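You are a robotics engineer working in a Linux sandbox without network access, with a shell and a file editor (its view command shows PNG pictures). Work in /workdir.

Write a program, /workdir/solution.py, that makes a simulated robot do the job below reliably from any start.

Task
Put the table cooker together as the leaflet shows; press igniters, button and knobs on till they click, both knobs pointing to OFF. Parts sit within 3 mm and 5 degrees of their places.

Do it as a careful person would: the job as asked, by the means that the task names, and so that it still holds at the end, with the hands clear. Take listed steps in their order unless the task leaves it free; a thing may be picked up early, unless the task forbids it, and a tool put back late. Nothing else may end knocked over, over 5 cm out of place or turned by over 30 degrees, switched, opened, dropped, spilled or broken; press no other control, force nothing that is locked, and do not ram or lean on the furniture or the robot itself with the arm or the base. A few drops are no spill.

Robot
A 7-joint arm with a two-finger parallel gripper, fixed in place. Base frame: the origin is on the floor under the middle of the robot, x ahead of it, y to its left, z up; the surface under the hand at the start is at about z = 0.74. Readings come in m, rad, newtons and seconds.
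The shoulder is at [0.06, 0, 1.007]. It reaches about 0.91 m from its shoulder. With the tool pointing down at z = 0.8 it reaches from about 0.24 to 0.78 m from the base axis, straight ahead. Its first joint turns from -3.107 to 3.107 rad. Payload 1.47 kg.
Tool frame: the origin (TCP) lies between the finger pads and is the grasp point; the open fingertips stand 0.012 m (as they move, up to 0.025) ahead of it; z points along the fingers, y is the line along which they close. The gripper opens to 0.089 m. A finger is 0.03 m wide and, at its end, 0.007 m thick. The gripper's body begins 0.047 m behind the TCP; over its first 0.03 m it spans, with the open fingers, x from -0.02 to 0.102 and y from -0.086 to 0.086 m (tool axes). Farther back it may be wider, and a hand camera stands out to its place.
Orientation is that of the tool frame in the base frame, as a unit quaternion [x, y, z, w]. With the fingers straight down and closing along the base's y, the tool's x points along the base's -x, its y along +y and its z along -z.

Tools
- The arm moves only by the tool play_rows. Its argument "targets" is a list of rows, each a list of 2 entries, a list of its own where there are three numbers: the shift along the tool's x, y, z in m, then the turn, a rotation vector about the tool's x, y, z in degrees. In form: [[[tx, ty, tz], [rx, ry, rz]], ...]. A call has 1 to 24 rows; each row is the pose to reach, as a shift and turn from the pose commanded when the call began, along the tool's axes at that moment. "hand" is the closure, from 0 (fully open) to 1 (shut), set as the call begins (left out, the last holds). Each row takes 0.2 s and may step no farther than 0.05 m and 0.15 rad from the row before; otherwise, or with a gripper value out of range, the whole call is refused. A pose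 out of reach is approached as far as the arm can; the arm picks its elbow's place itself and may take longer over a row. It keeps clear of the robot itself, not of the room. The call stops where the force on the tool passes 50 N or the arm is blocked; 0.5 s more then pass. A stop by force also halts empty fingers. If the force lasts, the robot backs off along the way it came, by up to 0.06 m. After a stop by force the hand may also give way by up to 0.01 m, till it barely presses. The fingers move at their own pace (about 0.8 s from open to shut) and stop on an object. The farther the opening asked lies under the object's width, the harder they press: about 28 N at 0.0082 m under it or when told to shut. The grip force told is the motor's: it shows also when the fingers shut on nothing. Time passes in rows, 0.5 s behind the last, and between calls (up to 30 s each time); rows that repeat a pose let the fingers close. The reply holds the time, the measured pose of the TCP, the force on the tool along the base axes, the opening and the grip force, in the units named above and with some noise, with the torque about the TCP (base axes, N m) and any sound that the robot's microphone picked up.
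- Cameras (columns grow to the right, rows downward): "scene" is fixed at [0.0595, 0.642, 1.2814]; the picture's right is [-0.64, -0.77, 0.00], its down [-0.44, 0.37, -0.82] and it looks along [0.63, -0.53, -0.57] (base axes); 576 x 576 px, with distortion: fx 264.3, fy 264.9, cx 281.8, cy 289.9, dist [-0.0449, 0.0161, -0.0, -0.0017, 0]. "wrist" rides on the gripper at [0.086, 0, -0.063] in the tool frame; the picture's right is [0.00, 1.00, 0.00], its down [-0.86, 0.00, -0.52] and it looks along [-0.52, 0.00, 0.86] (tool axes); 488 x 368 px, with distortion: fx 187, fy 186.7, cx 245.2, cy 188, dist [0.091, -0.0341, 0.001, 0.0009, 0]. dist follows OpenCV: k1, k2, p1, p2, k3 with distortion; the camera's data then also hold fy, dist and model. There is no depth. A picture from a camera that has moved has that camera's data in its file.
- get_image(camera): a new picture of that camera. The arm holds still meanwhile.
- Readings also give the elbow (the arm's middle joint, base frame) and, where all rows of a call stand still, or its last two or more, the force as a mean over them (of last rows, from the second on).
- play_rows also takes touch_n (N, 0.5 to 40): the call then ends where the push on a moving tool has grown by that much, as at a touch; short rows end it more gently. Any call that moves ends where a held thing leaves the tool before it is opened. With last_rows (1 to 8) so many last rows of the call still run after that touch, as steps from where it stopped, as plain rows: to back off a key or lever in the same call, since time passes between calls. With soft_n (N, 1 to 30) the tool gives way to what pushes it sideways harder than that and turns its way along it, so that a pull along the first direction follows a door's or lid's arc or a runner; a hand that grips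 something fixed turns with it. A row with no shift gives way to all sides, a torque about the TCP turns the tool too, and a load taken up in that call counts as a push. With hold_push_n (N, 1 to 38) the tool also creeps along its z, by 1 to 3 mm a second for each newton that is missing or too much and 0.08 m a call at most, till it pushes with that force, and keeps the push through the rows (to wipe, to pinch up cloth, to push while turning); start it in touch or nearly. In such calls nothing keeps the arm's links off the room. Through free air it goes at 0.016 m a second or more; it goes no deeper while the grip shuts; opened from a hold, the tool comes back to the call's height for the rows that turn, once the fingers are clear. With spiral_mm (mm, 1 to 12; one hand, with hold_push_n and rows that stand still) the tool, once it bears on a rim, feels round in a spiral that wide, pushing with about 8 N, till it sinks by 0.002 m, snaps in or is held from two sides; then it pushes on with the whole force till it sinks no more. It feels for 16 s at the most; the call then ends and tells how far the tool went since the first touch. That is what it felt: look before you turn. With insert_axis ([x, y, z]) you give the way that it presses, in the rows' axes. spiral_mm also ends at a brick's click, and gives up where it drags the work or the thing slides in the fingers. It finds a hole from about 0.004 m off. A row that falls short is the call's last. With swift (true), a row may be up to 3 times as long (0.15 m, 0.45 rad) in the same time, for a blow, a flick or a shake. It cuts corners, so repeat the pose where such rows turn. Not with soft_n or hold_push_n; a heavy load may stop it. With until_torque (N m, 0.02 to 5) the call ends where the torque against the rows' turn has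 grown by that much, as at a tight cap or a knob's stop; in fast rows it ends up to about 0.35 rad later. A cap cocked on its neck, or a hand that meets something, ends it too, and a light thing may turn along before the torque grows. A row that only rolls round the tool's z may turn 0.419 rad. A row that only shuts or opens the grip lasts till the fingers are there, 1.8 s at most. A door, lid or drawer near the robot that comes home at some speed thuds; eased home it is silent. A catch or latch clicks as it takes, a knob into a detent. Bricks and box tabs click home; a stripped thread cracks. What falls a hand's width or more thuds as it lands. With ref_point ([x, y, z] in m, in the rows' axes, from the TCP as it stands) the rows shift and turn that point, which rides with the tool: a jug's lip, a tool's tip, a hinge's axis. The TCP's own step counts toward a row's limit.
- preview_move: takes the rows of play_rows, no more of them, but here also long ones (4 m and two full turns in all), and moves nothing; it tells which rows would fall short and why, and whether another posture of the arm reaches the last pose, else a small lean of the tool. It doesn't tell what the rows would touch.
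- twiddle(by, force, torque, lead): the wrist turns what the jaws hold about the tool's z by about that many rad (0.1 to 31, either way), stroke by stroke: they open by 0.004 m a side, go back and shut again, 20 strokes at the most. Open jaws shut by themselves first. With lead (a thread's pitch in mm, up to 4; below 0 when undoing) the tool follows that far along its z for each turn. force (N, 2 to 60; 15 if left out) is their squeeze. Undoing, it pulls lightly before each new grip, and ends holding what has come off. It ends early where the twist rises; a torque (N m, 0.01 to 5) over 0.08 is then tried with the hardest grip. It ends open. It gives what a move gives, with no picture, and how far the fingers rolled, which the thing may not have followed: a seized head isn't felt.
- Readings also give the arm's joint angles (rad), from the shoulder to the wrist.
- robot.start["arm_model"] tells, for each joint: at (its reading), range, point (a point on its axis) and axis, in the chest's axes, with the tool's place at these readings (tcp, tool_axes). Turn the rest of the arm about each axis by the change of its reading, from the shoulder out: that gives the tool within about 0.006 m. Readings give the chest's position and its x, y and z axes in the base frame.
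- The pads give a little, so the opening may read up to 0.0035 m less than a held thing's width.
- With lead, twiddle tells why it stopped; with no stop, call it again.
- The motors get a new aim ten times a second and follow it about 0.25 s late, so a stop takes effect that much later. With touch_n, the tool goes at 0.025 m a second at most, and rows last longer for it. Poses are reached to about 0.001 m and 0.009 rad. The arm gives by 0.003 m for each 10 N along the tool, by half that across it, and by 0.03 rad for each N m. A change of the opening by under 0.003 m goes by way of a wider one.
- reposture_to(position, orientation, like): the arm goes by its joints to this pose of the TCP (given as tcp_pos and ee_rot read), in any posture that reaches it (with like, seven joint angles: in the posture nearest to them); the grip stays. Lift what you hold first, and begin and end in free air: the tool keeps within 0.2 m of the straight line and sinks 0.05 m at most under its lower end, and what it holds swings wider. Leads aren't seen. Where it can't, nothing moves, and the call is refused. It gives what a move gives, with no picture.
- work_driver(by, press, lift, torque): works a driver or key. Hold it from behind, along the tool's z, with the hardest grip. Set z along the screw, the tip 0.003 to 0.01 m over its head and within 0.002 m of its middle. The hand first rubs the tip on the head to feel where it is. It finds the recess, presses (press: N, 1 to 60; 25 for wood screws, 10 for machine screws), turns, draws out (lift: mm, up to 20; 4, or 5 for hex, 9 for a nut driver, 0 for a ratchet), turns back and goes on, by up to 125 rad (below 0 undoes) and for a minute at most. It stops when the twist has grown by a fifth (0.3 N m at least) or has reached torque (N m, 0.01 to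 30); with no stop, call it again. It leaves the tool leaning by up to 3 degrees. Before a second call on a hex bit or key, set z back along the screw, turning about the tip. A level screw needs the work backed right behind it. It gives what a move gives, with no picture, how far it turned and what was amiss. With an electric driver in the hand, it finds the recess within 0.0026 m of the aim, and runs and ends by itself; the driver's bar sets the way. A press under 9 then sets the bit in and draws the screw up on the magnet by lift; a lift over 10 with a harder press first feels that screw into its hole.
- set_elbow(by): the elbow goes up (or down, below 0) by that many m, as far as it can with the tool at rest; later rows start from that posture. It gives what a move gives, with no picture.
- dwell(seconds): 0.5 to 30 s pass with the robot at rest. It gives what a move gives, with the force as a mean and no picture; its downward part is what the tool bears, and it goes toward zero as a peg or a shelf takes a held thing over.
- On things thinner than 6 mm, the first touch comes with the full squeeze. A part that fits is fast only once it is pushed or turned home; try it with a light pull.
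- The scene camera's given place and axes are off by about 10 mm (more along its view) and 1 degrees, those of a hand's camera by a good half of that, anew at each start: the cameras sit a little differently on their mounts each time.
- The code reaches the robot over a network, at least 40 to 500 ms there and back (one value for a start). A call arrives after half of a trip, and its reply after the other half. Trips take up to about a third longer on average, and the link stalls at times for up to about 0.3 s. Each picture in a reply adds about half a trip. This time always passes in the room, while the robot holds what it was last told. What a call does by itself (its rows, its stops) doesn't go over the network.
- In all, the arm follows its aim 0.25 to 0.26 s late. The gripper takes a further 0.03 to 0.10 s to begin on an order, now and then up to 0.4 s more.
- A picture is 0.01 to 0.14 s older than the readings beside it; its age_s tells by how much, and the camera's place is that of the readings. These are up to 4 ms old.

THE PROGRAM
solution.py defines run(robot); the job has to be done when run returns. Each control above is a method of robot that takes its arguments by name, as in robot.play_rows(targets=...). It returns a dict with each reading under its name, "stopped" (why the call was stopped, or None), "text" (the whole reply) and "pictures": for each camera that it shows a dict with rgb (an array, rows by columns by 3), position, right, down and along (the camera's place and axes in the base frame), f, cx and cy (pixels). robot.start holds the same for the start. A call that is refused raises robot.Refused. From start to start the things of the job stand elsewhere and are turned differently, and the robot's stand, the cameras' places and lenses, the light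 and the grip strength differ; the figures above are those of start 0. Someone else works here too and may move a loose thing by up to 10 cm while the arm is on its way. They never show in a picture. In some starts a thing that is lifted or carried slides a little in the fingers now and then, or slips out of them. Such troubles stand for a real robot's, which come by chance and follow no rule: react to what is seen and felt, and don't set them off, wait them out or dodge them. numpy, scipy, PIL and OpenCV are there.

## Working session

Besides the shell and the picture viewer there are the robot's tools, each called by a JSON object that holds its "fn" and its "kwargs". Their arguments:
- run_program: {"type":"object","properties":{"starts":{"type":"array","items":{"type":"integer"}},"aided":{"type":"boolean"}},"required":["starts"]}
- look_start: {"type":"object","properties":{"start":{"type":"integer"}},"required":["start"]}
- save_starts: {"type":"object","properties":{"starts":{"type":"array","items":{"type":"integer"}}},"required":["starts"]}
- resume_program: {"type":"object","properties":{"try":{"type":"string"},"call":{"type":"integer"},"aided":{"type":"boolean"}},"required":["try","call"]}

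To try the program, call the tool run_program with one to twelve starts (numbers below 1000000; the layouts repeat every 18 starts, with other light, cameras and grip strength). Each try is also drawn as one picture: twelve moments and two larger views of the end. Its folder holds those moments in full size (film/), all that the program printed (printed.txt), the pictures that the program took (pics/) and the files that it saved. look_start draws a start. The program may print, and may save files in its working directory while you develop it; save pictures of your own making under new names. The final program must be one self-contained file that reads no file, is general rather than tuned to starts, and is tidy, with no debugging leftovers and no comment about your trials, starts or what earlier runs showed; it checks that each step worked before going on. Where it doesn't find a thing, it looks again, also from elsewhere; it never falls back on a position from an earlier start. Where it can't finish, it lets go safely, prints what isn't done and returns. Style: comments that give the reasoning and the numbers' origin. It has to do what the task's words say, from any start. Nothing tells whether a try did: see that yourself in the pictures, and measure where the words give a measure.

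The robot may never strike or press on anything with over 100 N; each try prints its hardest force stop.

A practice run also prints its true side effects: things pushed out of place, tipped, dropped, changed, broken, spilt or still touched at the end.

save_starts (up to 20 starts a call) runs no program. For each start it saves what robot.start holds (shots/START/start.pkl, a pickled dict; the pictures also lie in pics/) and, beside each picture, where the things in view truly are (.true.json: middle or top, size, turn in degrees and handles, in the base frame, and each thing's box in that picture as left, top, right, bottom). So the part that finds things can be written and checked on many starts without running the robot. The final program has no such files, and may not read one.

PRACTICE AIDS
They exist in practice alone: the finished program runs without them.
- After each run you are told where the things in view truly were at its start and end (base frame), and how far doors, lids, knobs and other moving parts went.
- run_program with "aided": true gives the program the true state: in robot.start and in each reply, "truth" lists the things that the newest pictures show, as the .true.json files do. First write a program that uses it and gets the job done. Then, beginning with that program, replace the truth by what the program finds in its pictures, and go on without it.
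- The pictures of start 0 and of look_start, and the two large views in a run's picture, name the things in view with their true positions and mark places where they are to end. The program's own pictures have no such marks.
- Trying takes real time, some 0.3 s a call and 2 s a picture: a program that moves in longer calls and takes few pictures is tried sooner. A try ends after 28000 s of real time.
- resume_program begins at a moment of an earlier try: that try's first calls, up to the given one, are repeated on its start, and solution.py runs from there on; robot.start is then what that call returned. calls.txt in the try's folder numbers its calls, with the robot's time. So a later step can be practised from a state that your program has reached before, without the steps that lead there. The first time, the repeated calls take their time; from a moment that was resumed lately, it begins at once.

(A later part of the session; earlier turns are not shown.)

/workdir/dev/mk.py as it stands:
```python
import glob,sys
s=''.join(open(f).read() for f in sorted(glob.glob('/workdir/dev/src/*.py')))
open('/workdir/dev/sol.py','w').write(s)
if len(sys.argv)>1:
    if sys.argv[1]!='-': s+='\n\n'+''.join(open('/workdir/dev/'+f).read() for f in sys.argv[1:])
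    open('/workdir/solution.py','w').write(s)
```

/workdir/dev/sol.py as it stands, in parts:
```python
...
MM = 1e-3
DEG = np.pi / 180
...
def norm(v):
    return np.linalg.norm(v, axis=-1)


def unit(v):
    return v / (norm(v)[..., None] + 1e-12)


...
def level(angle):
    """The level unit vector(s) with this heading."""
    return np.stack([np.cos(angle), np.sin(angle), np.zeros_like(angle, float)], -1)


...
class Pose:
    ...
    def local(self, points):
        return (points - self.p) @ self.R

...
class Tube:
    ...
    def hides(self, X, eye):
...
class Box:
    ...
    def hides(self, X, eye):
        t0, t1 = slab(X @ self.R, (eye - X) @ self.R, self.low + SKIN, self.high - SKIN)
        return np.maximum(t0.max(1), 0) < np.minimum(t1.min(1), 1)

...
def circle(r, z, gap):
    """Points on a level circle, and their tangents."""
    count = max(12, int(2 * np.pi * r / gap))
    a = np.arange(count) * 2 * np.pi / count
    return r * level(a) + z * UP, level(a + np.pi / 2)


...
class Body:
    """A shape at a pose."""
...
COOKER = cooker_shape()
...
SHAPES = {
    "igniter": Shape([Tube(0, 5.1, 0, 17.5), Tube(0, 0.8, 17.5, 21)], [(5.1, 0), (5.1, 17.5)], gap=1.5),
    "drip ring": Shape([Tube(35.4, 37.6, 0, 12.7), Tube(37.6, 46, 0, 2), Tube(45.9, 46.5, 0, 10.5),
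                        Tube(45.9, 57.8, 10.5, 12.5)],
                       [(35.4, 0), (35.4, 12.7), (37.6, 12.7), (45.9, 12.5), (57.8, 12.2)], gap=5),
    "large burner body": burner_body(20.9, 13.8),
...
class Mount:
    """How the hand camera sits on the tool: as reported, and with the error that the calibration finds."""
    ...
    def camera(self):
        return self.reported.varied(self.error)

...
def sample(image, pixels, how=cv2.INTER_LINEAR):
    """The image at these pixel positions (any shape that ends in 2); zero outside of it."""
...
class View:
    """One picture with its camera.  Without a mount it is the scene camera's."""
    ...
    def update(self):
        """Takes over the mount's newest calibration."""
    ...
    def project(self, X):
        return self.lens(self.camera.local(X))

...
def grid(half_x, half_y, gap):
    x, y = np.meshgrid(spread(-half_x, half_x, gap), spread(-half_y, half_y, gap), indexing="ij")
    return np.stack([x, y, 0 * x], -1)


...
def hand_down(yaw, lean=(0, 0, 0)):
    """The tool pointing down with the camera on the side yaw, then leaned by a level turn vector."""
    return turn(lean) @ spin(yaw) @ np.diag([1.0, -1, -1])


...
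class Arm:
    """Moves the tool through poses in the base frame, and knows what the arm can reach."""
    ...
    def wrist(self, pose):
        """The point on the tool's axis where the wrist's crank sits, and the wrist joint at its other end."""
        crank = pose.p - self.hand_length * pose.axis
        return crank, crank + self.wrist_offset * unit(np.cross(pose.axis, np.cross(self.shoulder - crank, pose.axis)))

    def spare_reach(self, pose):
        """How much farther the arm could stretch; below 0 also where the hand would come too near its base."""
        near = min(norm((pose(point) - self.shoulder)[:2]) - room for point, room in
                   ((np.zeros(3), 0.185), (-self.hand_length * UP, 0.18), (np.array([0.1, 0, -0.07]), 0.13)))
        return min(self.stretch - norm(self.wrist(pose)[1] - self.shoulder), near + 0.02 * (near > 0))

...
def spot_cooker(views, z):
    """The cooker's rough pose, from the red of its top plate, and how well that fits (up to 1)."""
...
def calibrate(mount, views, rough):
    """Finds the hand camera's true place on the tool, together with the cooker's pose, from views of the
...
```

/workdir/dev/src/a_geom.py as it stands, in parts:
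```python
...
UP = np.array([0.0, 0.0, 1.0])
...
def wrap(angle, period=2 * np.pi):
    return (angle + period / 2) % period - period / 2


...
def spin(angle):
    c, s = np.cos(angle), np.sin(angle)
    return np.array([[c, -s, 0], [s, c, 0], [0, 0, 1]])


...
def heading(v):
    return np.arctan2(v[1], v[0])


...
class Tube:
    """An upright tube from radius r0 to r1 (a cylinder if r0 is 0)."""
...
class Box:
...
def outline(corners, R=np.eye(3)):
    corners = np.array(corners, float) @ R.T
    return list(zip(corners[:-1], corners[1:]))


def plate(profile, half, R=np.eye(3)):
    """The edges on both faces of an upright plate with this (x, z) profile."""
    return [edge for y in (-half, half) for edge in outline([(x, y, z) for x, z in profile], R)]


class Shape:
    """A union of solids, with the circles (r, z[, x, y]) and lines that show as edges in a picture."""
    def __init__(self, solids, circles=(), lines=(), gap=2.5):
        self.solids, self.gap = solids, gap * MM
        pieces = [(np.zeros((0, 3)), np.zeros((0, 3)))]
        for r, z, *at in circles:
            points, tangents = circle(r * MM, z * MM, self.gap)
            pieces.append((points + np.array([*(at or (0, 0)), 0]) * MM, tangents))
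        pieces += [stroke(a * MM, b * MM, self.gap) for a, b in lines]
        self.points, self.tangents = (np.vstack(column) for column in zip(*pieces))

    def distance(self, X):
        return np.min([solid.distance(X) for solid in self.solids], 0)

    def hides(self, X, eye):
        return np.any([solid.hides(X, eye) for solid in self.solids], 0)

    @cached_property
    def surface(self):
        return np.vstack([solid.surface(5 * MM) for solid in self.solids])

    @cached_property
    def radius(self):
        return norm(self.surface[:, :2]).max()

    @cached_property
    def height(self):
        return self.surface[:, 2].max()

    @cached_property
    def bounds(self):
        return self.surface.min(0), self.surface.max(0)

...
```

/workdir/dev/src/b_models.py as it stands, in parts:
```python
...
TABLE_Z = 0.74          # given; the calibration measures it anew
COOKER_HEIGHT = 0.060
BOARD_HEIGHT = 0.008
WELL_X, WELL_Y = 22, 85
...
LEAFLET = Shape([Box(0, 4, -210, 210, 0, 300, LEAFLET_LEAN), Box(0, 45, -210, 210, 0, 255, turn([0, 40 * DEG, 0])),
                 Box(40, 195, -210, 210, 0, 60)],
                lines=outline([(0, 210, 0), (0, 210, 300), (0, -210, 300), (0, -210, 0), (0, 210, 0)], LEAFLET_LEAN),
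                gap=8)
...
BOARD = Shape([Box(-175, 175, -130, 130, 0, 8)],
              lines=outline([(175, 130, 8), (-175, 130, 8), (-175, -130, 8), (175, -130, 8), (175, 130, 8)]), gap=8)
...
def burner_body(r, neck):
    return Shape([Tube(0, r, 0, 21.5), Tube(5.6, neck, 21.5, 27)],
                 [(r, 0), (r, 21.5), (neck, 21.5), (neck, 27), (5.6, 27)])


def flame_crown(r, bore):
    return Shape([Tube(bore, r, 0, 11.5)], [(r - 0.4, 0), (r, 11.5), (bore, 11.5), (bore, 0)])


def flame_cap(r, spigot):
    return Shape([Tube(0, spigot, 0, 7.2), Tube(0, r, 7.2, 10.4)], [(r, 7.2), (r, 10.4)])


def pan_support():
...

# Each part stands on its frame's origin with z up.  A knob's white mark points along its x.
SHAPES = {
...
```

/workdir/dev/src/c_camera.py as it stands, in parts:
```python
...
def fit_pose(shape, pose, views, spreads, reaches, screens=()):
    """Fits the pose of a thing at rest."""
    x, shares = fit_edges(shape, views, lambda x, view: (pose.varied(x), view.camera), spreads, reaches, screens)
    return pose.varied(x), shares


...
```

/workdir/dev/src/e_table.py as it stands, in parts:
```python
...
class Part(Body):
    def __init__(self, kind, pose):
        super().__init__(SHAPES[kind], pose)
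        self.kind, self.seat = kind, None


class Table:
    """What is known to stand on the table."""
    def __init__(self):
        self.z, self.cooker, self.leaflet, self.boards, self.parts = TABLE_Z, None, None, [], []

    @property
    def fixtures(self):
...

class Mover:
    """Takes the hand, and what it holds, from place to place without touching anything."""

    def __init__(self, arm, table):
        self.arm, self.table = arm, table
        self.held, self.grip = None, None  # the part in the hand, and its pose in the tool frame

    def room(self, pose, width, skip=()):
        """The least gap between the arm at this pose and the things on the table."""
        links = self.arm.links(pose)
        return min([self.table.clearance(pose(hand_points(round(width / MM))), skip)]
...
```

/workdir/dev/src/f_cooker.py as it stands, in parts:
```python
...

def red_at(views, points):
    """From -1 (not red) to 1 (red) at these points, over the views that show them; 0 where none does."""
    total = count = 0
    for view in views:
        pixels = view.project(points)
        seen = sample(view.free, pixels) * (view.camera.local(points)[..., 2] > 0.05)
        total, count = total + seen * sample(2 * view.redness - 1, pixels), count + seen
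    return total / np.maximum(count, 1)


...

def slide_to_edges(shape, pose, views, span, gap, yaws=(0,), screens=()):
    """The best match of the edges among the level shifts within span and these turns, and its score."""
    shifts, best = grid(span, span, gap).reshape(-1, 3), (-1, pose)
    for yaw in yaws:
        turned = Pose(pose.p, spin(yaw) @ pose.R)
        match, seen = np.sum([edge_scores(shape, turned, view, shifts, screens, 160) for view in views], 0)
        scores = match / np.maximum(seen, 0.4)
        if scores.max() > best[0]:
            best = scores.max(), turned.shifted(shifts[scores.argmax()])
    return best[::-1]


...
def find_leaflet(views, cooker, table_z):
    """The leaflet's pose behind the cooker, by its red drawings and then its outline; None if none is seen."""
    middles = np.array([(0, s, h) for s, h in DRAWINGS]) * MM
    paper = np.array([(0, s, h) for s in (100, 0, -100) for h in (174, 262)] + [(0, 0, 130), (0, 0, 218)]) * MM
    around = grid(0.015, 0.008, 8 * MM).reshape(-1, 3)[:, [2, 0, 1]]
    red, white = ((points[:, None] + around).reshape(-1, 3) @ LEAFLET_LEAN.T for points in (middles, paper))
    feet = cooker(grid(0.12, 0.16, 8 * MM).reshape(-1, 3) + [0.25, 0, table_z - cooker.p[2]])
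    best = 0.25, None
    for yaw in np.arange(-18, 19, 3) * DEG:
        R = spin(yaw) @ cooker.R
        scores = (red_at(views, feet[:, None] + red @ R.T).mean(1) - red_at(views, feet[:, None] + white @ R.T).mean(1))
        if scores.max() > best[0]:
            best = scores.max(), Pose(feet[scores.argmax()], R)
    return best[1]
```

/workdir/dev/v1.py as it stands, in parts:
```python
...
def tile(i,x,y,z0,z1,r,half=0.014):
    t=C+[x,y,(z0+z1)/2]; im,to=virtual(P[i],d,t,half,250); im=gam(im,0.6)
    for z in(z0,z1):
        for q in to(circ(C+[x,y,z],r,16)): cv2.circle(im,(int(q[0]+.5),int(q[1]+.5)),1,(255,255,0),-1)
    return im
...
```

{"fn": "run_program", "kwargs": {"starts": [11], "aided": true}}

```text
start 11: the program ran to its end; ended at 10 s after 30 calls; force stops 0; side effects: none; picture: runs/008_start11/film.png
truly, at the start (base frame, m): table cooker middle [0.505, 0.234, 0.774], turned -90.0 degrees; drip ring middle [0.626, 0.605, 0.754], turned 124.0 degrees; large burner body middle [0.648, 0.482, 0.761], turned -106.0 degrees; large flame crown middle [0.553, 0.464, 0.754], turned -90.0 degrees; large flame cap middle [0.467, 0.464, 0.754], turned -90.0 degrees; pan support middle [0.401, 0.7, 0.765], turned 162.0 degrees; drip ring middle [0.675, -0.166, 0.754], turned -26.0 degrees; small burner body middle [0.598, -0.041, 0.761], turned 13.0 degrees; small flame crown middle [0.329, 0.196, 0.746], turned -167.0 degrees; small flame cap middle [0.54, -0.034, 0.754], turned 97.0 degrees; pan support middle [0.441, -0.15, 0.769], turned 177.0 degrees; igniter middle [0.525, 0.69, 0.745], turned -5.0 degrees; gas knob middle [0.322, 0.357, 0.751], turned -78.0 degrees; igniter middle [0.637, -0.068, 0.758], turned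 -95.0 degrees; gas knob middle [0.333, -0.188, 0.759], turned -120.0 degrees; spark button middle [0.343, 0.275, 0.747], turned 118.0 degrees
truly, at the end (base frame, m): table cooker middle [0.505, 0.234, 0.774], turned -90.0 degrees; drip ring middle [0.626, 0.605, 0.754], turned 124.0 degrees; large burner body middle [0.648, 0.482, 0.761], turned -106.0 degrees; large flame crown middle [0.553, 0.464, 0.754], turned -90.0 degrees; large flame cap middle [0.467, 0.464, 0.754], turned -90.0 degrees; pan support middle [0.401, 0.7, 0.765], turned 162.0 degrees; drip ring middle [0.675, -0.166, 0.754], turned -26.0 degrees; small burner body middle [0.598, -0.041, 0.761], turned 13.0 degrees; small flame crown middle [0.329, 0.196, 0.746], turned -167.0 degrees; small flame cap middle [0.54, -0.034, 0.754], turned 97.0 degrees; pan support middle [0.441, -0.15, 0.769], turned 177.0 degrees; igniter middle [0.525, 0.69, 0.745], turned -5.0 degrees; gas knob middle [0.322, 0.357, 0.751], turned -78.0 degrees; gas knob middle [0.333, -0.188, 0.759], turned -120.0 degrees; spark button middle [0.343, 0.275, 0.747], turned 118.0 degrees; yellow prep board middle [0.494, -0.093, 0.747], turned -90.0 degrees
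short: row 23 (row 23: the arm would meet the robot's body; short by 0.008 m and 0.0 rad; no clear posture reaches the last pose from here; it does with the to
0.83 0 0 would fall short: row 23 (row 23: joint 2, 4 at its end (1 is at the shoulder); short by 0.006 m and 0.0 rad; another posture of the arm reaches the last pose)
0.83 90 0 would fall short: row 23 (row 23: joint 2, 4 at its end (1 is at the shoulder); short by 0.006 m and 0.0 rad; no clear posture reaches the last pose from here; it does wi
0.83 150 0 would fall short: row 23 (row 23: the arm would meet the robot's body; short by 0.01 m and 0.0 rad; another posture of the arm reaches the last pose)
0.83 0 15 would fall short: row 18, 19, 20, 21, 22, 23 (row 18: joint 2, 4 at its end (1 is at the shoulder); short by 0.009 m and 0.0 rad; no clear posture reaches the last pose f
0.83 0 30 would fall short: row 16, 17, 18, 19, 20, 21, 22, 23 (row 16: the arm would meet the robot's body; short by 0.01 m and 0.0 rad; no clear posture reaches the last pose fro
0.83 0 45 would fall short: row 13, 14, 15, 16, 17, 18, 19, 20, 21, 22, 23 (row 13: the arm would meet the robot's body; short by 0.006 m and 0.0 rad; no clear posture reaches the 
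0.83 0 -20 every row is in reach
0.83 90 30 would fall short: row 23 (row 23: the arm would meet the robot's body; short by 0.005 m and 0.0 rad; no clear posture reaches the last pose from here; it does with the to
0.83 90 -30 every row is in reach
0.92 0 0 every row is in reach
0.92 90 0 would fall short: row 22, 23 (row 22: the arm would meet the robot's body; short by 0.005 m and 0.0 rad; no clear posture reaches the last pose from here; it does with th
0.92 150 0 would fall short: row 23 (row 23: the arm would meet the robot's body; short by 0.008 m and 0.0 rad; no clear posture reaches the last pose from here; it does with the to
0.92 0 15 would fall short: row 23 (row 23: the arm would meet the robot's body; short by 0.017 m and 0.0 rad; no clear posture reaches the last pose from here; it does with the to
0.92 0 30 would fall short: row 17, 18, 19, 20, 21, 22, 23 (row 17: joint 2, 4 at its end (1 is at the shoulder); short by 0.009 m and 0.0 rad; no clear posture reaches the last po
0.92 0 45 would fall short: row 12, 13, 14, 15, 16, 17, 18, 19, 20, 21, 22, 23 (row 12: joint 4 at its end (1 is at the shoulder); short by 0.012 m and 0.0 rad; no clear posture re
0.92 0 -20 every row is in reach
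0.92 90 30 every row is in reach
0.92 90 -30 every row is in reach
```

```bash
cd /workdir; cut -c1-420 runs/008_start11/printed.txt | head -5;  sed -n 6,14p runs/008_start11/printed.txt | cut -c1-60; python3 - <<'EOF'
import sys; sys.path.insert(0,'dev')
from sol import *
import pickle
d=pickle.load(open('runs/007_start11/rec.pkl','rb'))
class Rb: start=d['start']
a=Arm(Rb)
# first short row -> radius
for z,yaw,pitch,row in ((.83,0,0,23),(.83,0,15,18),(.83,0,30,16),(.83,0,45,13),(.92,0,15,23),(.92,0,30,17),(.92,0,45,12),(.92,90,0,22)):
    x=0.5-0.015*(row-3); P=Pose([x,0,z],hand_down(yaw*DEG,-pitch*DEG*level(yaw*DEG+np.pi/2))); c,j=a.wrist(P)
    print(z,yaw,pitch,round(x,3),np.round(c-a.shoulder,3),np.round(j-a.shoulder,3),round(norm(j-a.shoulder),3),round(a.spare_reach(P),3))
EOF
```

```text
[ 1.54 -0.65 -1.    2.04 -0.53  1.5  -2.45] [ 0.1  -0.16  1.26]
[ 0.75 -0.35 -0.68  2.31 -0.24  1.12  0.21] [ 0.04 -0.07  1.29]
time_s: 7.6 | tcp_pos: [0.4497, -0.0001, 0.9701] | ee_rot: [1.0, 0.0, 0.001, 0.0] | ft_force: [0.7, -0.5, 0.4] | moment: [0.01, 0.0, 0.02] | width: 0.0887 | finger_force: 0.0 | joint angles: [0.476, -0.297, -0.44, 2.309, -0.14, 1.107, 0.119] | elbow: [0.0334, -0.0386, 1.3028] | out of reach, approached as far as the 
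[ 0.48 -0.3  -0.44  2.31 -0.14  1.11  0.12] [ 0.03 -0.04  1.3 ]
{'stopped': None, 'would fall short': 'row 21, 22, 23 (row 21: joint 4 at its end (1 is at the shoulder); short by 0.008 m and 0.0 rad; another posture of the arm reaches the last pose)', 'truth': [{'name': 'table cooker', 'centre': [0.505, 0.234, 0.774], 'size': [0.34, 0.234, 0.069], 'yaw': -90.0, 'tilt': 0, 'foot_top_z': [0.74, 0.809]}, {'name': 'drip ring', 'centre': [0.626, 0.605, 0.754], 'size': [0.116, 0.113, 0
0.765 0 0 would fall short: row 21, 22, 23 (row 21: joint 4 
0.765 90 0 would fall short: row 21, 22, 23 (row 21: joint 4
0.765 150 0 would fall short: row 21, 22, 23 (row 21: joint 
0.765 0 15 would fall short: row 17, 18, 19, 20, 21, 22, 23 
0.765 0 30 would fall short: row 17, 18, 19, 20, 21, 22, 23 
0.765 0 45 would fall short: row 14, 15, 16, 17, 18, 19, 20,
0.765 0 -20 every row is in reach
0.765 90 30 would fall short: row 22, 23 (row 22: the arm wo
0.765 90 -30 would fall short: row 23 (row 23: the arm would
0.83 0 0 0.2 [0.14 0.   0.07] [0.064 0.    0.07 ] 0.095 -0.045
0.83 0 15 0.275 [0.151 0.    0.061] [0.078 0.    0.042] 0.088 -0.029
0.83 0 30 0.305 [0.122 0.    0.037] [ 0.056  0.    -0.001] 0.056 -0.058
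0.83 0 45 0.35 [ 0.116  0.    -0.002] [ 0.062 -0.    -0.056] 0.084 -0.064
0.92 0 15 0.2 [0.076 0.    0.151] [0.003 0.    0.132] 0.132 -0.104
0.92 0 30 0.29 [0.107 0.    0.127] [0.041 0.    0.089] 0.098 -0.073
0.92 0 45 0.365 [0.131 0.    0.088] [0.077 0.    0.034] 0.084 -0.049
0.92 90 0 0.215 [0.155 0.    0.16 ] [0.079 0.    0.16 ] 0.178 -0.03
```

```bash
cd /workdir/dev; cat > data.py <<'EOF'
from sol import *
import pickle, glob, os, time
def runs():
    return {int(d.split('start')[1]):d for d in sorted(glob.glob('/workdir/runs/00[67]_start*'))}
def merged_truth(d):
    out=[]
    for T in [d['start'].get('truth') or []]+[t for _,t in d['truth']]:
        for t in T:
            if not any(o['name']==t['name'] and norm(np.array(o['centre'])-t['centre'])<0.003 for o in out): out.append(t)
    return out
def load(folder):
    d=pickle.load(open(folder+'/rec.pkl','rb')); mount=Mount(d['start'])
    views=[View(r['picture'],mount,r['reply']) if r['wrist'] else View(r['picture']) for r in d['rec']]
    first=[View(d['start']['pictures']['scene']),View(d['start']['pictures']['wrist'],mount,d['start'])]
    cache=folder+'/cal.pkl'
    if os.path.exists(cache): mount.reported,mount.bias,mount.error,cooker=pickle.load(open(cache,'rb'))
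    else:
        cooker=calibrate(mount,[v for v in views if v.mount][:6],spot_cooker(first,0.8)[0]); pickle.dump((mount.reported,mount.bias,mount.error,cooker),open(cache,'wb'))
    for v in views+first: v.update()
    return d,mount,first,views,cooker,merged_truth(d) if 'truth' in d else []
EOF
cat > t3.py <<'EOF'
from data import *
I=[]
for s,f in runs().items():
    d,mount,first,views,cooker,T=load(f)
    G=cooker(grid(0.32,0.56,2*MM)+[0.06,0,-0.052])
    C=[];W=[]
    for v in views[6:]:
        px=v.project(G); w=sample(v.free,px)*np.clip(unit(v.camera.p-G)[...,2],0,1)**8; C.append(sample(v.colour,px)); W.append(w)
    C,W=np.array(C),np.array(W); M=(C*W[...,None]).sum(0)/(W.sum(0)[...,None]+1e-9)
    I.append(M[::-1,::-1,::-1].astype('u1'))
    L=np.log(M+8); ch=np.stack([L[...,0]-L[...,1],L[...,1]-L[...,2]],-1)
    o=[]
    for t in T:
        if 'board' in t['name']:
            m=norm((G-t['centre'])[...,:2])<0.11; o.append((t['name'][:5],np.round(np.median(ch[m],0),2),int(np.median(M[m][:,1])),np.round(cooker.local(np.array(t['centre']))[:2],3),t['size']))
    m=abs(cooker.local(G)[...,0]-0.26)<0.05; m&=abs(cooker.local(G)[...,1])>0.3
    print(s,len([t for t in T if t['name'] in SHAPES]),np.round(np.median(ch[m],0),2),int(np.median(M[m][:,1])),*o[0][:3],*(o[1][:3] if len(o)>1 else ()),o[0][4])
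while len(I)%3: I.append(0*I[0])
cv2.imwrite('../view/a.png',np.vstack([np.hstack(I[r:r+3]) for r in range(0,len(I),3)]))
EOF
python3 t3.py
```

```text
0 15 [0.08 0.09] 142 green [-0.16  0.31] 110 yello [0.16 0.58] 192 [0.26, 0.35, 0.014]
3 15 [0.05 0.12] 144 yello [0.12 0.61] 171 green [-0.2   0.36] 112 [0.26, 0.35, 0.014]
1 15 [-0.08 -0.  ] 148 yello [0.01 0.49] 187 green [-0.33  0.22] 118 [0.26, 0.35, 0.014]
11 15 [0.02 0.01] 78 yello [0.18 0.6 ] 158 [0.26, 0.35, 0.014]
12 15 [0.15 0.14] 177 yello [0.14 0.58] 219 green [-0.09  0.37] 124 [0.26, 0.35, 0.014]
13 15 [0.02 0.07] 144 green [-0.23  0.3 ] 127 yello [0.09 0.56] 213 [0.26, 0.35, 0.014]
14 15 [0.06 0.08] 155 yello [0.11 0.52] 210 green [-0.18  0.31] 137 [0.26, 0.35, 0.014]
2 15 [0.06 0.1 ] 157 green [-0.18  0.33] 134 yello [0.11 0.53] 197 [0.26, 0.35, 0.014]
4 15 [0.02 0.05] 132 yello [0.1  0.53] 178 green [-0.24  0.28] 114 [0.26, 0.35, 0.014]
5 15 [0.07 0.11] 121 green [-0.19  0.34] 109 yello [0.16 0.61] 172 [0.26, 0.35, 0.014]
6 15 [0.01 0.04] 152 green [-0.24  0.25] 142 yello [0.09 0.53] 200 [0.26, 0.35, 0.014]
7 15 [0.03 0.05] 151 yello [0.11 0.54] 194 green [-0.21  0.28] 121 [0.26, 0.35, 0.014]
8 15 [-0.03  0.02] 177 yello [0.04 0.46] 229 green [-0.28  0.24] 149 [0.26, 0.35, 0.014]
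9 15 [0.05 0.1 ] 136 yello [0.12 0.6 ] 178 green [-0.2   0.33] 99 [0.26, 0.35, 0.014]
```

View /workdir/view/a.png

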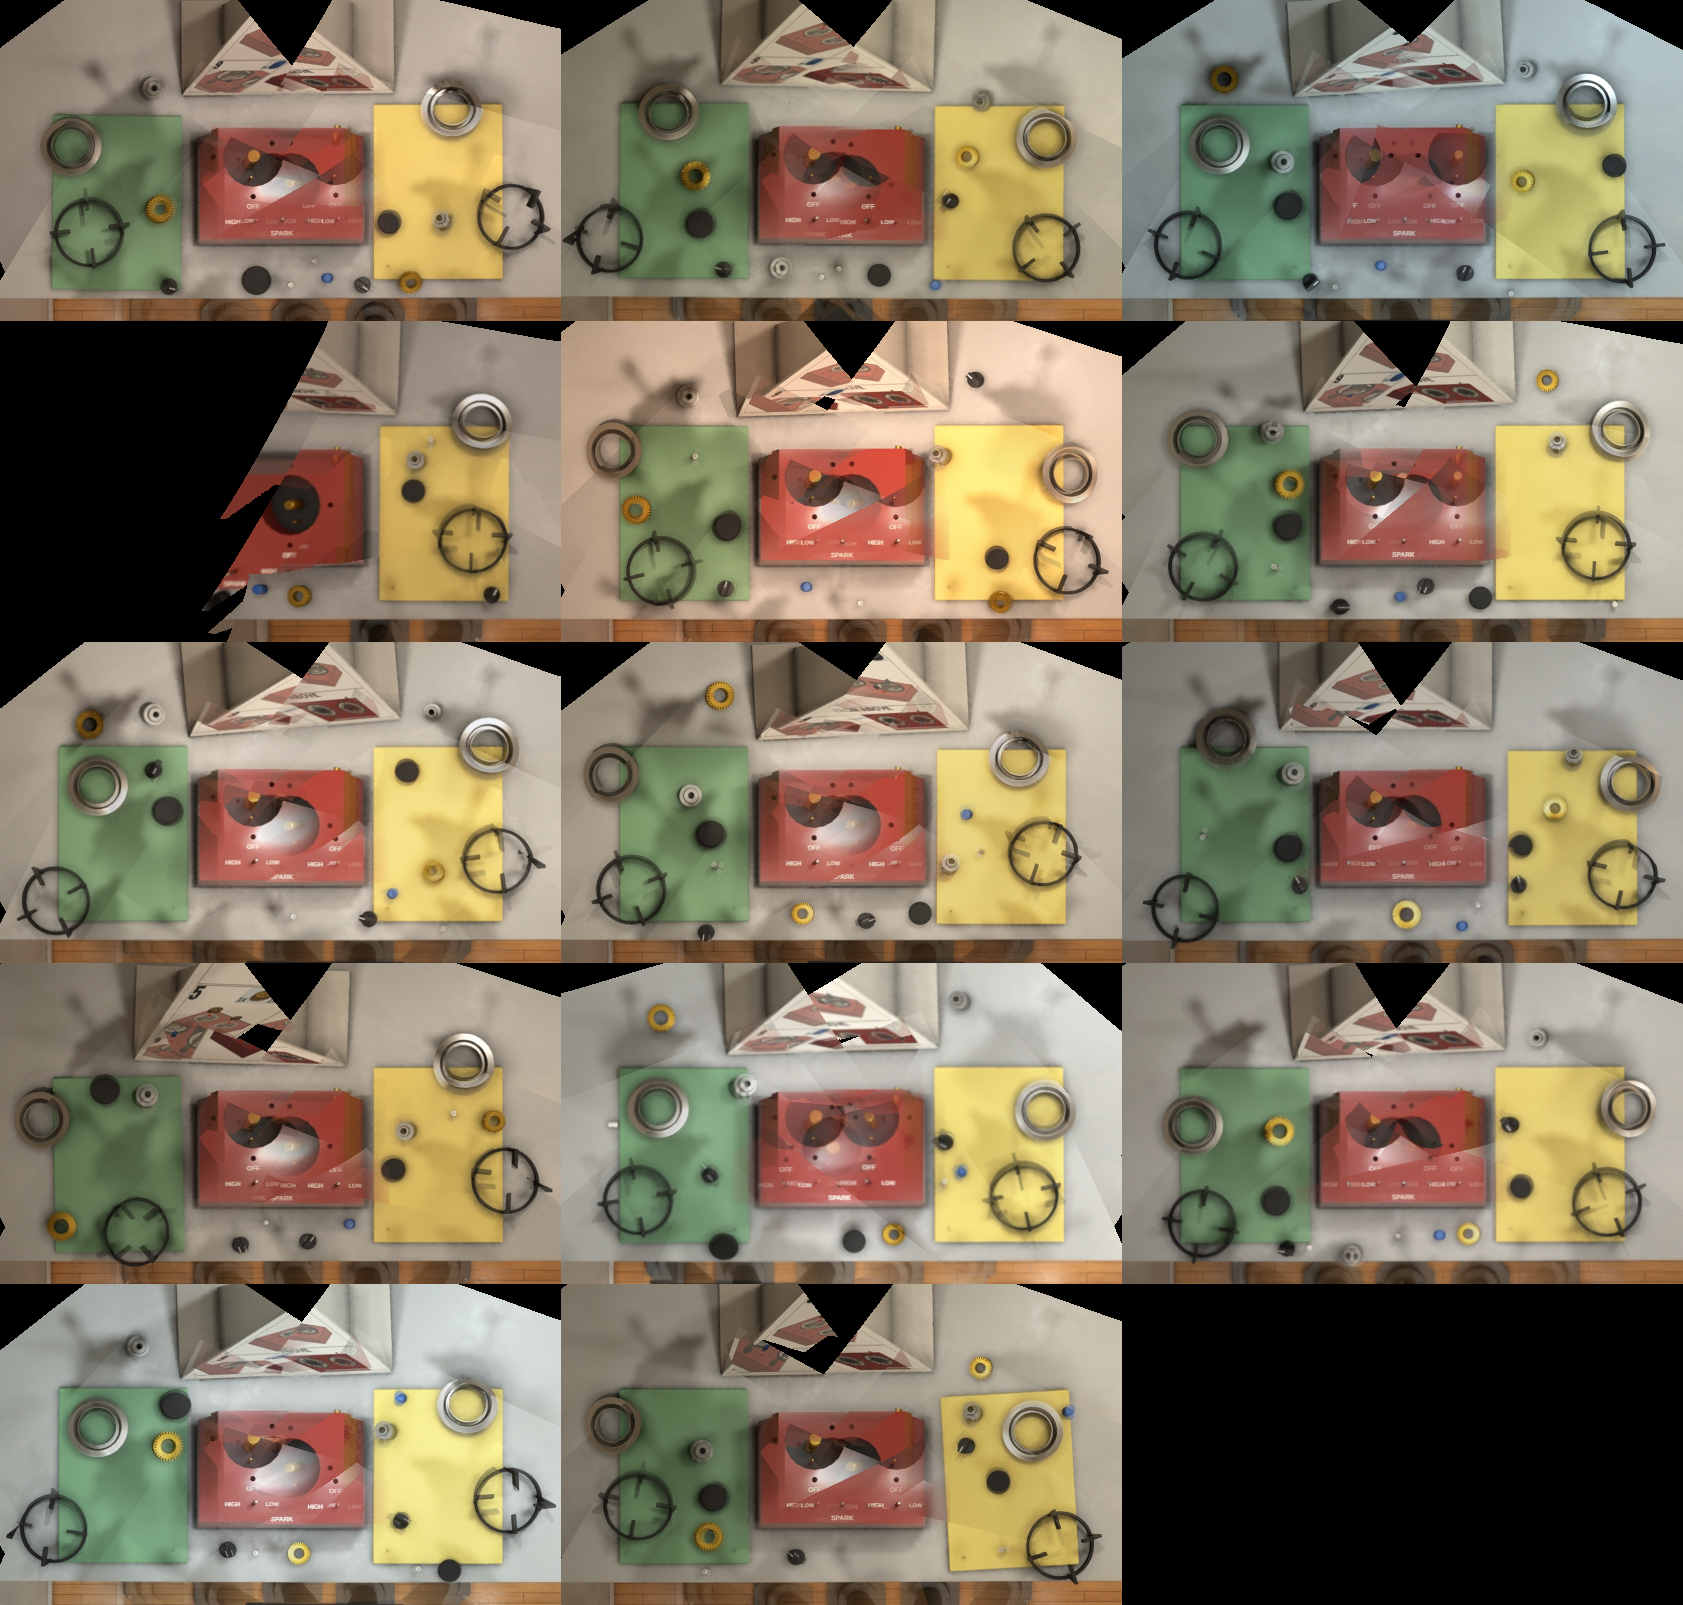

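```bash
cd /workdir/dev; cat > t4.py <<'EOF'
from data import *
FACE={"igniter":(3,17.5),"drip ring":(52,12.5),"large burner body":(17.3,21.5),"small burner body":(13.4,21.5),"large flame crown":(18,11.5),"small flame crown":(14,11.5),"large flame cap":(18,10.4),"small flame cap":(14,10.4),"pan support":(63.3,13),"gas knob":(10,12),"spark button":(5,13.5)}
S={k:[] for k in FACE}; wb=[]
for s,f in runs().items():
    d,mount,first,views,cooker,T=load(f)
    G=cooker(grid(0.26,0.5,8*MM)+[0.04,0,-0.06]).reshape(-1,3); l=cooker.local(G)
    G=G[((abs(l[:,1])>0.22)&(l[:,0]>0.19))|((abs(l[:,1])<0.17)&(l[:,0]<-0.13))|(abs(l[:,1])>0.47)]
    w=[]
    for v in views[6:]:
        px=v.project(G); m=(sample(v.free,px)>0.9)&~Body(COOKER,cooker).hides(G,v.camera.p)&(unit(v.camera.p-G)[:,2]>0.6)
        ref=np.median(np.log(sample(v.colour,px)[m]+6),0); w.append([ref[0]-ref[1],ref[1]-ref[2],ref[1]])
        for t in T:
            if t['name'] in FACE and t['tilt']==0 and t['size'][2]>0.011:
                r,z=FACE[t['name']]; p=np.array([*t['centre'][:2],t['foot_top_z'][0]])
                X=p+circle(r*MM,z*MM,4*MM)[0]; q=v.project(X)
                if sample(v.free,q).min()>0.9 and unit(v.camera.p-p)[2]>0.72 and not Body(COOKER,cooker).hides(X,v.camera.p).any():
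                    c=np.median(np.log(sample(v.colour,q)+6),0)-ref; S[t['name']].append([c[1],c[0]-c[1],c[1]-c[2]])
    wb.append(np.std(w,0))
print(np.round(np.mean(wb,0),3))
for k,v in S.items():
    print(k,len(v),*[np.round(x,2) for x in np.percentile(v,[0,5,50,95,100],axis=0).T])
EOF
python3 t4.py
```

```text
[0.009 0.01  0.107]
igniter 65 [-0.12  0.02  0.27  0.39  0.45] [-0.11 -0.04  0.    0.03  0.04] [-0.04 -0.03  0.01  0.06  0.1 ]
drip ring 13 [-0.65 -0.62 -0.35  0.11  0.3 ] [-0.03 -0.    0.06  0.08  0.09] [0.   0.01 0.08 0.11 0.11]
large burner body 26 [-0.66 -0.42 -0.11  0.29  0.32] [-0.03 -0.02  0.    0.03  0.04] [-0.04 -0.03 -0.    0.03  0.05]
small burner body 27 [-0.71 -0.42 -0.11  0.2   0.23] [-0.03 -0.03  0.01  0.03  0.04] [-0.04 -0.02  0.01  0.04  0.07]
large flame crown 25 [-0.83 -0.74 -0.2   0.32  0.38] [0.08 0.14 0.22 0.3  0.33] [0.6  0.78 1.01 1.17 1.2 ]
small flame crown 22 [-0.74 -0.57 -0.16  0.42  0.5 ] [-0.02 -0.    0.22  0.28  0.28] [0.32 0.47 0.9  1.09 1.1 ]
large flame cap 28 [-1.54 -1.47 -1.1  -0.9  -0.87] [-0.03 -0.02  0.01  0.04  0.07] [-0.03 -0.03  0.    0.04  0.04]
small flame cap 30 [-1.39 -1.32 -1.06 -0.93 -0.9 ] [-0.04 -0.02  0.01  0.05  0.06] [-0.04 -0.02  0.01  0.03  0.03]
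pan support 16 [-1.46 -1.41 -1.25 -1.1  -1.07] [-0.04 -0.03  0.01  0.06  0.09] [0.01 0.01 0.03 0.17 0.21]
gas knob 56 [-1.9  -1.7  -1.2  -0.79 -0.51] [-0.03 -0.03  0.02  0.08  0.11] [-0.06 -0.04  0.    0.11  0.21]
spark button 34 [-0.7  -0.57 -0.32 -0.13 -0.08] [-0.52 -0.5  -0.36 -0.21 -0.21] [-0.53 -0.52 -0.45 -0.35 -0.33]
```

```bash
cd /workdir/dev; python3 - <<'EOF'
s=open('src/b_models.py').read()
i=s.index("# Each part stands on its frame's origin")
s=s[:i]+'''def gas_knob():
    bar = plate([(-14.7, 8.2), (-14.7, 20.6), (14.7, 20.6), (14.7, 8.2)], 5.6)
    bar += [outline([(x, -5.6, 20.6), (x, 5.6, 20.6)])[0] for x in (-14.7, 14.7)]
    return Shape([Tube(0, 15.7, 0, 8.2), Box(-14.7, 14.7, -5.6, 5.6, 8.2, 20.6)], [(15.7, 0), (15.7, 8.2)], bar)


# Colours against the bare table's, as logarithms of green, red : green and green : blue, with their spreads.
WHITE = (0.25, 0, 0), (0.25, 0.1, 0.12)
METAL = (-0.15, 0.02, 0.03), (0.45, 0.1, 0.14)
BRASS = (-0.2, 0.2, 0.9), (0.6, 0.17, 0.35)
BLACK = (-1.3, 0, 0.03), (0.45, 0.12, 0.2)
BLUE = (-0.3, -0.36, -0.45), (0.45, 0.2, 0.2)
BOARD_COLOURS = ((-0.15, -0.25, 0.22), (0.6, 0.09, 0.09)), ((0.3, 0.07, 0.48), (0.6, 0.07, 0.11))


class Kind:
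    """A sort of part.  It stands on its frame's origin with z up, on a foot of this radius.  Its colour
    shows on the circle face (r, z).  Unless it is round, it looks the same after a turn by period."""

    def __init__(self, name, count, shape, colour, face, foot, period=0):
        self.name, self.count, self.shape, self.colour = name, count, shape, colour
        self.face, self.foot, self.period = circle(*np.array(face) * MM, 0.02)[0], foot * MM, period
        self.round_shape = Shape([s for s in shape.solids if isinstance(s, Tube)], shape.circles, gap=shape.gap / MM)


IGNITER = Kind("igniter", 2, Shape([Tube(0, 5.1, 0, 17.5), Tube(0, 0.8, 17.5, 21)], [(5.1, 0), (5.1, 17.5)], gap=1.5),
               WHITE, (2.8, 17.5), 5)
RING = Kind("drip ring", 2, Shape([Tube(35.4, 37.6, 0, 12.7), Tube(37.6, 46, 0, 2), Tube(45.9, 46.5, 0, 10.5),
                                   Tube(45.9, 57.8, 10.5, 12.5)],
                                  [(35.4, 0), (35.4, 12.7), (37.6, 12.7), (45.9, 12.5), (57.8, 12.2)], gap=5),
            METAL, (52, 12.5), 46)
BODIES = (Kind("large burner body", 1, burner_body(20.9, 13.8), METAL, (17.3, 21.5), 20.9),
          Kind("small burner body", 1, burner_body(17, 9.8), METAL, (13.4, 21.5), 17))
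CROWNS = (Kind("large flame crown", 1, flame_crown(27.9, 14.4), BRASS, (18, 11.5), 27),
          Kind("small flame crown", 1, flame_crown(21.9, 10.5), BRASS, (14, 11.5), 21))
CAPS = (Kind("large flame cap", 1, flame_cap(28.8, 13.5), BLACK, (21, 10.4), 13.5),
        Kind("small flame cap", 1, flame_cap(22.8, 9.5), BLACK, (17, 10.4), 9.5))
SUPPORT = Kind("pan support", 2, pan_support(), BLACK, (63.3, 13), 63.5, np.pi / 2)
KNOB = Kind("gas knob", 2, gas_knob(), BLACK, (11, 10), 15.7, np.pi)  # its white mark points along x
BUTTON = Kind("spark button", 1, Shape([Tube(0, 9.9, 0, 13.5)], [(9.9, 0), (9.9, 13.5)], gap=2), BLUE, (5, 13.5), 9.9)
KINDS = (SUPPORT, RING, *CROWNS, *CAPS, *BODIES, KNOB, BUTTON, IGNITER)
'''
open('src/b_models.py','w').write(s)
def sub(f,a,b):
    s=open(f).read(); assert s.count(a)==1,(f,a,s.count(a)); open(f,'w').write(s.replace(a,b))
sub('src/a_geom.py','self.solids, self.gap = solids, gap * MM','self.solids, self.circles, self.gap = solids, circles, gap * MM')
sub('src/e_table.py','super().__init__(SHAPES[kind], pose)','super().__init__(kind.shape, pose)')
sub('src/e_table.py','''        self.z, self.cooker, self.leaflet, self.boards, self.parts = TABLE_Z, None, None, [], []
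''','''        self.z, self.cooker, self.leaflet, self.boards, self.parts = TABLE_Z, None, None, [], []
        self.grey = None  # the bare table's colour in this light
''')
sub('src/e_table.py','''

class Mover:''','''
    def resting(self, points, foot):
        """Origins and axes of things with this foot that stand under the points: flat on the table or on
        a board, or tilted with one side on a board's edge."""
        z, axes = np.full(len(points), self.z), np.tile(UP, (len(points), 1))
        for board in self.boards:
            local = board.pose.local(points) * [1, 1, 0]
            outward = (local - np.clip(local, *board.shape.bounds)) @ board.pose.R.T
            gap = norm(outward)
            tilt = np.arctan(BOARD_HEIGHT / (gap + foot)) * ((gap > 0) & (gap < foot))
            z += np.where(gap == 0, BOARD_HEIGHT, foot * np.sin(tilt))
            axes += unit(outward) * np.tan(tilt)[:, None]
        return np.column_stack([points[:, :2], z]), unit(axes)

    def likeness(self, shades, colour):
        """How well these shades agree with a colour, from 0 to 1."""
        return np.exp(-0.5 * (((shades - self.grey - colour[0]) / colour[1]) ** 2).sum(-1))


class Mover:''')
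sub('src/c_camera.py','''    @cached_property
    def tone(self):''','''    @cached_property
    def shades(self):
        """Logarithms of green, red : green and green : blue.  A shadow or a colour cast only shifts them."""
        r, g, b = np.moveaxis(np.log(cv2.GaussianBlur(self.colour, (0, 0), 0.6) + 6), 2, 0)
        return np.stack([g, r - g, g - b], -1)

    @cached_property
    def tone(self):''')
sub('src/c_camera.py','''    @cached_property
    def free(self):''','''    def sees(self, X, screens=()):
        """1 for each point that is in the picture and hidden neither by the hand nor by a screen."""
        seen = sample(self.free, self.project(X), cv2.INTER_NEAREST) * (self.camera.local(X)[..., 2] > 0.02)
        for screen in screens:
            seen *= ~screen.hides(X.reshape(-1, 3), self.camera.p).reshape(seen.shape)
        return seen

    @cached_property
    def free(self):''')
s=open('src/f_cooker.py').read()
i=s.index('def red_at'); j=s.index('def slide_to_edges')
s=s[:i]+'''def mean_at(views, points, image, screens=()):
    """The mean of image(view), stretched from -1 to 1, over the views that show each point; 0 where none does."""
    total = count = 0
    for view in views:
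        seen = view.sees(points, screens)
        total, count = total + seen * (2 * sample(image(view), view.project(points)) - 1), count + seen
    return total / np.maximum(count, 1)


def red_at(views, points):
    return mean_at(views, points, lambda view: view.redness)


PATCH_GAP = 6 * MM


def spot_patch(values, ground, shape, yaws, holes=lambda x, y: False):
    """For each yaw, how well the values on the ground grid fit (up to 1) a patch of the shape's size."""
    half = np.abs(shape.bounds[0][:2])
    for yaw in yaws:
        local = grid(0.24, 0.24, PATCH_GAP) @ spin(yaw)[:, :2]
        inside = (np.abs(local) < half).all(2) & ~np.array(holes(local[..., 0] / MM, local[..., 1] / MM))
        rest = (np.abs(local) < half + 0.025).all(2) & ~inside
        template = (inside / inside.sum() - rest / rest.sum()) / 2
        yield yaw, cv2.filter2D(values.astype(np.float32), -1, template, borderType=cv2.BORDER_CONSTANT)


def spot_cooker(views, z):
    """The cooker's rough pose, from the red of its top plate, and how well that fits (up to 1)."""
    ground, best = grid(0.9, 0.9, PATCH_GAP) + z * UP, (-1, None)
    for yaw, scores in spot_patch(red_at(views, ground), ground, COOKER, np.arange(0, 360, 3) * DEG,
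                                  lambda x, y: np.hypot(x - WELL_X, abs(y) - WELL_Y) < 47):
        scores[ground @ level(yaw) < 0] = -1  # its knobs face whoever is to work at it
        if scores.max() > best[0]:
            best = scores.max(), Pose(ground.reshape(-1, 3)[scores.argmax()], spin(yaw))
    return best[::-1]


'''+s[j:]
s=s.replace('''    return best[1]
''','''    if best[1] is None:
        return None
    views = [view for view in views if view.mount]
    screens = [Body(COOKER, cooker)]
    pose = slide_to_edges(LEAFLET, best[1], views, 0.03, 2 * MM, np.arange(-5, 6) * DEG, screens)[0]
    return fit_pose(LEAFLET, pose, views, FLAT, (3, 2, 1.5), screens)[0]


def table_grey(views, table):
    """The bare table's shades: the median of the least coloured third of what lies around the cooker."""
    ground = table.cooker.pose(grid(0.22, 0.5, 0.01) - COOKER_HEIGHT * UP)
    shades = np.vstack([sample(view.shades, view.project(ground))[view.sees(ground, table.fixtures) > 0]
                        for view in views])
    return np.median(shades[np.argsort(norm(shades[:, 1:]))[:len(shades) // 3]], 0)


def find_boards(views, table):
    """The green and the yellow board, as far as they are there."""
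    ground = table.cooker.pose(grid(0.42, 0.66, PATCH_GAP) + (BOARD_HEIGHT - COOKER_HEIGHT) * UP)
    for colour in BOARD_COLOURS:
        values = mean_at(views, ground, lambda view: table.likeness(view.shades, colour).astype(np.float32),
                         table.fixtures)
        yaw, scores = max(spot_patch(values, ground, BOARD, np.arange(0, 180, 2) * DEG), key=lambda s: s[1].max())
        if scores.max() > 0.2:
            pose = Pose(ground.reshape(-1, 3)[scores.argmax()] - BOARD_HEIGHT * UP, spin(yaw) @ table.cooker.pose.R)
            pose = slide_to_edges(BOARD, pose, views, 0.012, MM, np.arange(-4, 5) * DEG / 2, table.fixtures)[0]
            yield Body(BOARD, fit_pose(BOARD, pose, views, FLAT, (2, 1.5, 1), table.fixtures)[0])
''')
s=s.replace('PATCH_GAP = 6 * MM\n','PATCH_GAP = 6 * MM\nFLAT = (0.01, 0.01, 1e-5, 1e-5, 1e-5, 0.05)  # the spreads of a pose that lies flat at a known height\n')
s=s.replace('def spot_patch(values, ground, shape','def spot_patch(values, shape').replace('spot_patch(red_at(views, ground), ground, COOKER','spot_patch(red_at(views, ground), COOKER').replace('spot_patch(values, ground, BOARD','spot_patch(values, BOARD')
open('src/f_cooker.py','w').write(s)
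EOF
cat >> data.py <<'EOF'
def setup(folder):
    d,mount,first,views,cooker,T=load(folder)
    table=Table(); table.cooker=Body(COOKER,cooker); table.z=cooker.p[2]-COOKER_HEIGHT
    cache=folder+'/tab.pkl'
    if os.path.exists(cache): L,table.grey,B=pickle.load(open(cache,'rb'))
    else:
        L=find_leaflet(first+views[:15],cooker,table.z); table.leaflet=Body(LEAFLET,L)
        table.grey=table_grey(views[6:15],table); B=[b.pose for b in find_boards(views[6:15],table)]
        pickle.dump((L,table.grey,B),open(cache,'wb'))
    table.leaflet=Body(LEAFLET,L); table.boards=[Body(BOARD,b) for b in B]
    return d,mount,views,table,T
EOF
cat > t5.py <<'EOF'
from data import *
for s,f in runs().items():
    t=time.time(); d,mount,views,table,T=setup(f); o=[]
    for b in table.boards:
        tt=[x for x in T if 'board' in x['name'] and norm(np.array(x['centre'])-b.pose.p)<0.1]
        if tt: o.append((np.round((b.pose.p-tt[0]['centre'])[:2]/MM,1),round(wrap(heading(b.pose.R[:,0])/DEG-tt[0]['yaw']-90,180),1)))
    L=table.leaflet.pose; tt=[x for x in T if 'leaf' in x['name']]
    print(s,np.round(table.grey,2),*o,'L',*[(np.round(L.local(np.array(x['centre']))[:2]/MM),round(heading(L.R[:,0])/DEG-x['yaw']-90,1)) for x in tt],round(time.time()-t))
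EOF
python3 mk.py; python3 t5.py | sed 's/np.float64//g; s/array//g'
```

```text
0 [5.01 0.08 0.09] (([-0.5,  0.6]), (0.5)) (([0.3, 1.1]), (0.0)) L (([94., -2.]), (0.0)) 52
3 [5.05 0.05 0.12] (([0.7, 0. ]), (0.0)) (([1.5, 0.9]), (-0.0)) L (([92., -7.]), (-0.6)) 49
1 [ 5.02 -0.08 -0.01] (([-0.9,  0.2]), (0.2)) (([ 0.2, -0.9]), (-0.5)) L (([91.,  7.]), (-0.3)) 35
11 [4.93 0.09 0.09] (([ 1.3, -1. ]), (-0.2)) L (([93., -5.]), (0.1)) 23
12 [5.22 0.15 0.14] (([-0.9, -0.3]), (0.1)) L (([96., -1.]), (-0.2)) 34
13 [5.12 0.02 0.07] (([-1.2,  0.2]), (0.3)) (([ 1.4, -0.9]), (-0.1)) L (([92., -3.]), (0.2)) 34
14 [5.19 0.06 0.08] (([-1. ,  0.1]), (0.0)) (([ 1.4, -0.8]), (-0.0)) L (([96., -1.]), (-0.1)) 37
2 [5.14 0.07 0.1 ] (([-0.7,  0.8]), (0.2)) (([ 1.4, -1. ]), (-0.7)) L (([96., -1.]), (-0.2)) 38
4 [5.03 0.02 0.04] (([-0.5,  0.6]), (0.2)) (([0.4, 0.5]), (-0.3)) L (([93.,  4.]), (-1.3)) 36
5 [4.98 0.07 0.1 ] (([-0.7,  0.8]), (0.1)) (([0.8, 0.8]), (0.1)) L (([92.,  1.]), (0.3)) 38
6 [5.25 0.01 0.04] (([-0.8,  1. ]), (-0.1)) (([0.2, 0.3]), (-0.2)) L (([91.,  2.]), (-0.7)) 38
7 [5.12 0.03 0.05] (([-0.9, -0.2]), (0.2)) (([ 0.4, -0.3]), (-0.1)) L (([96., -1.]), (-0.3)) 33
8 [ 5.22 -0.03  0.02] (([-0.9, -0.6]), (0.1)) (([1.3, 0.6]), (0.1)) L (([91., -3.]), (0.6)) 34
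9 [5.   0.05 0.09] (([-0.4,  0.7]), (0.1)) (([ 0.5, -1.7]), (-0.0)) L (([91., -3.]), (-0.2)) 40
```

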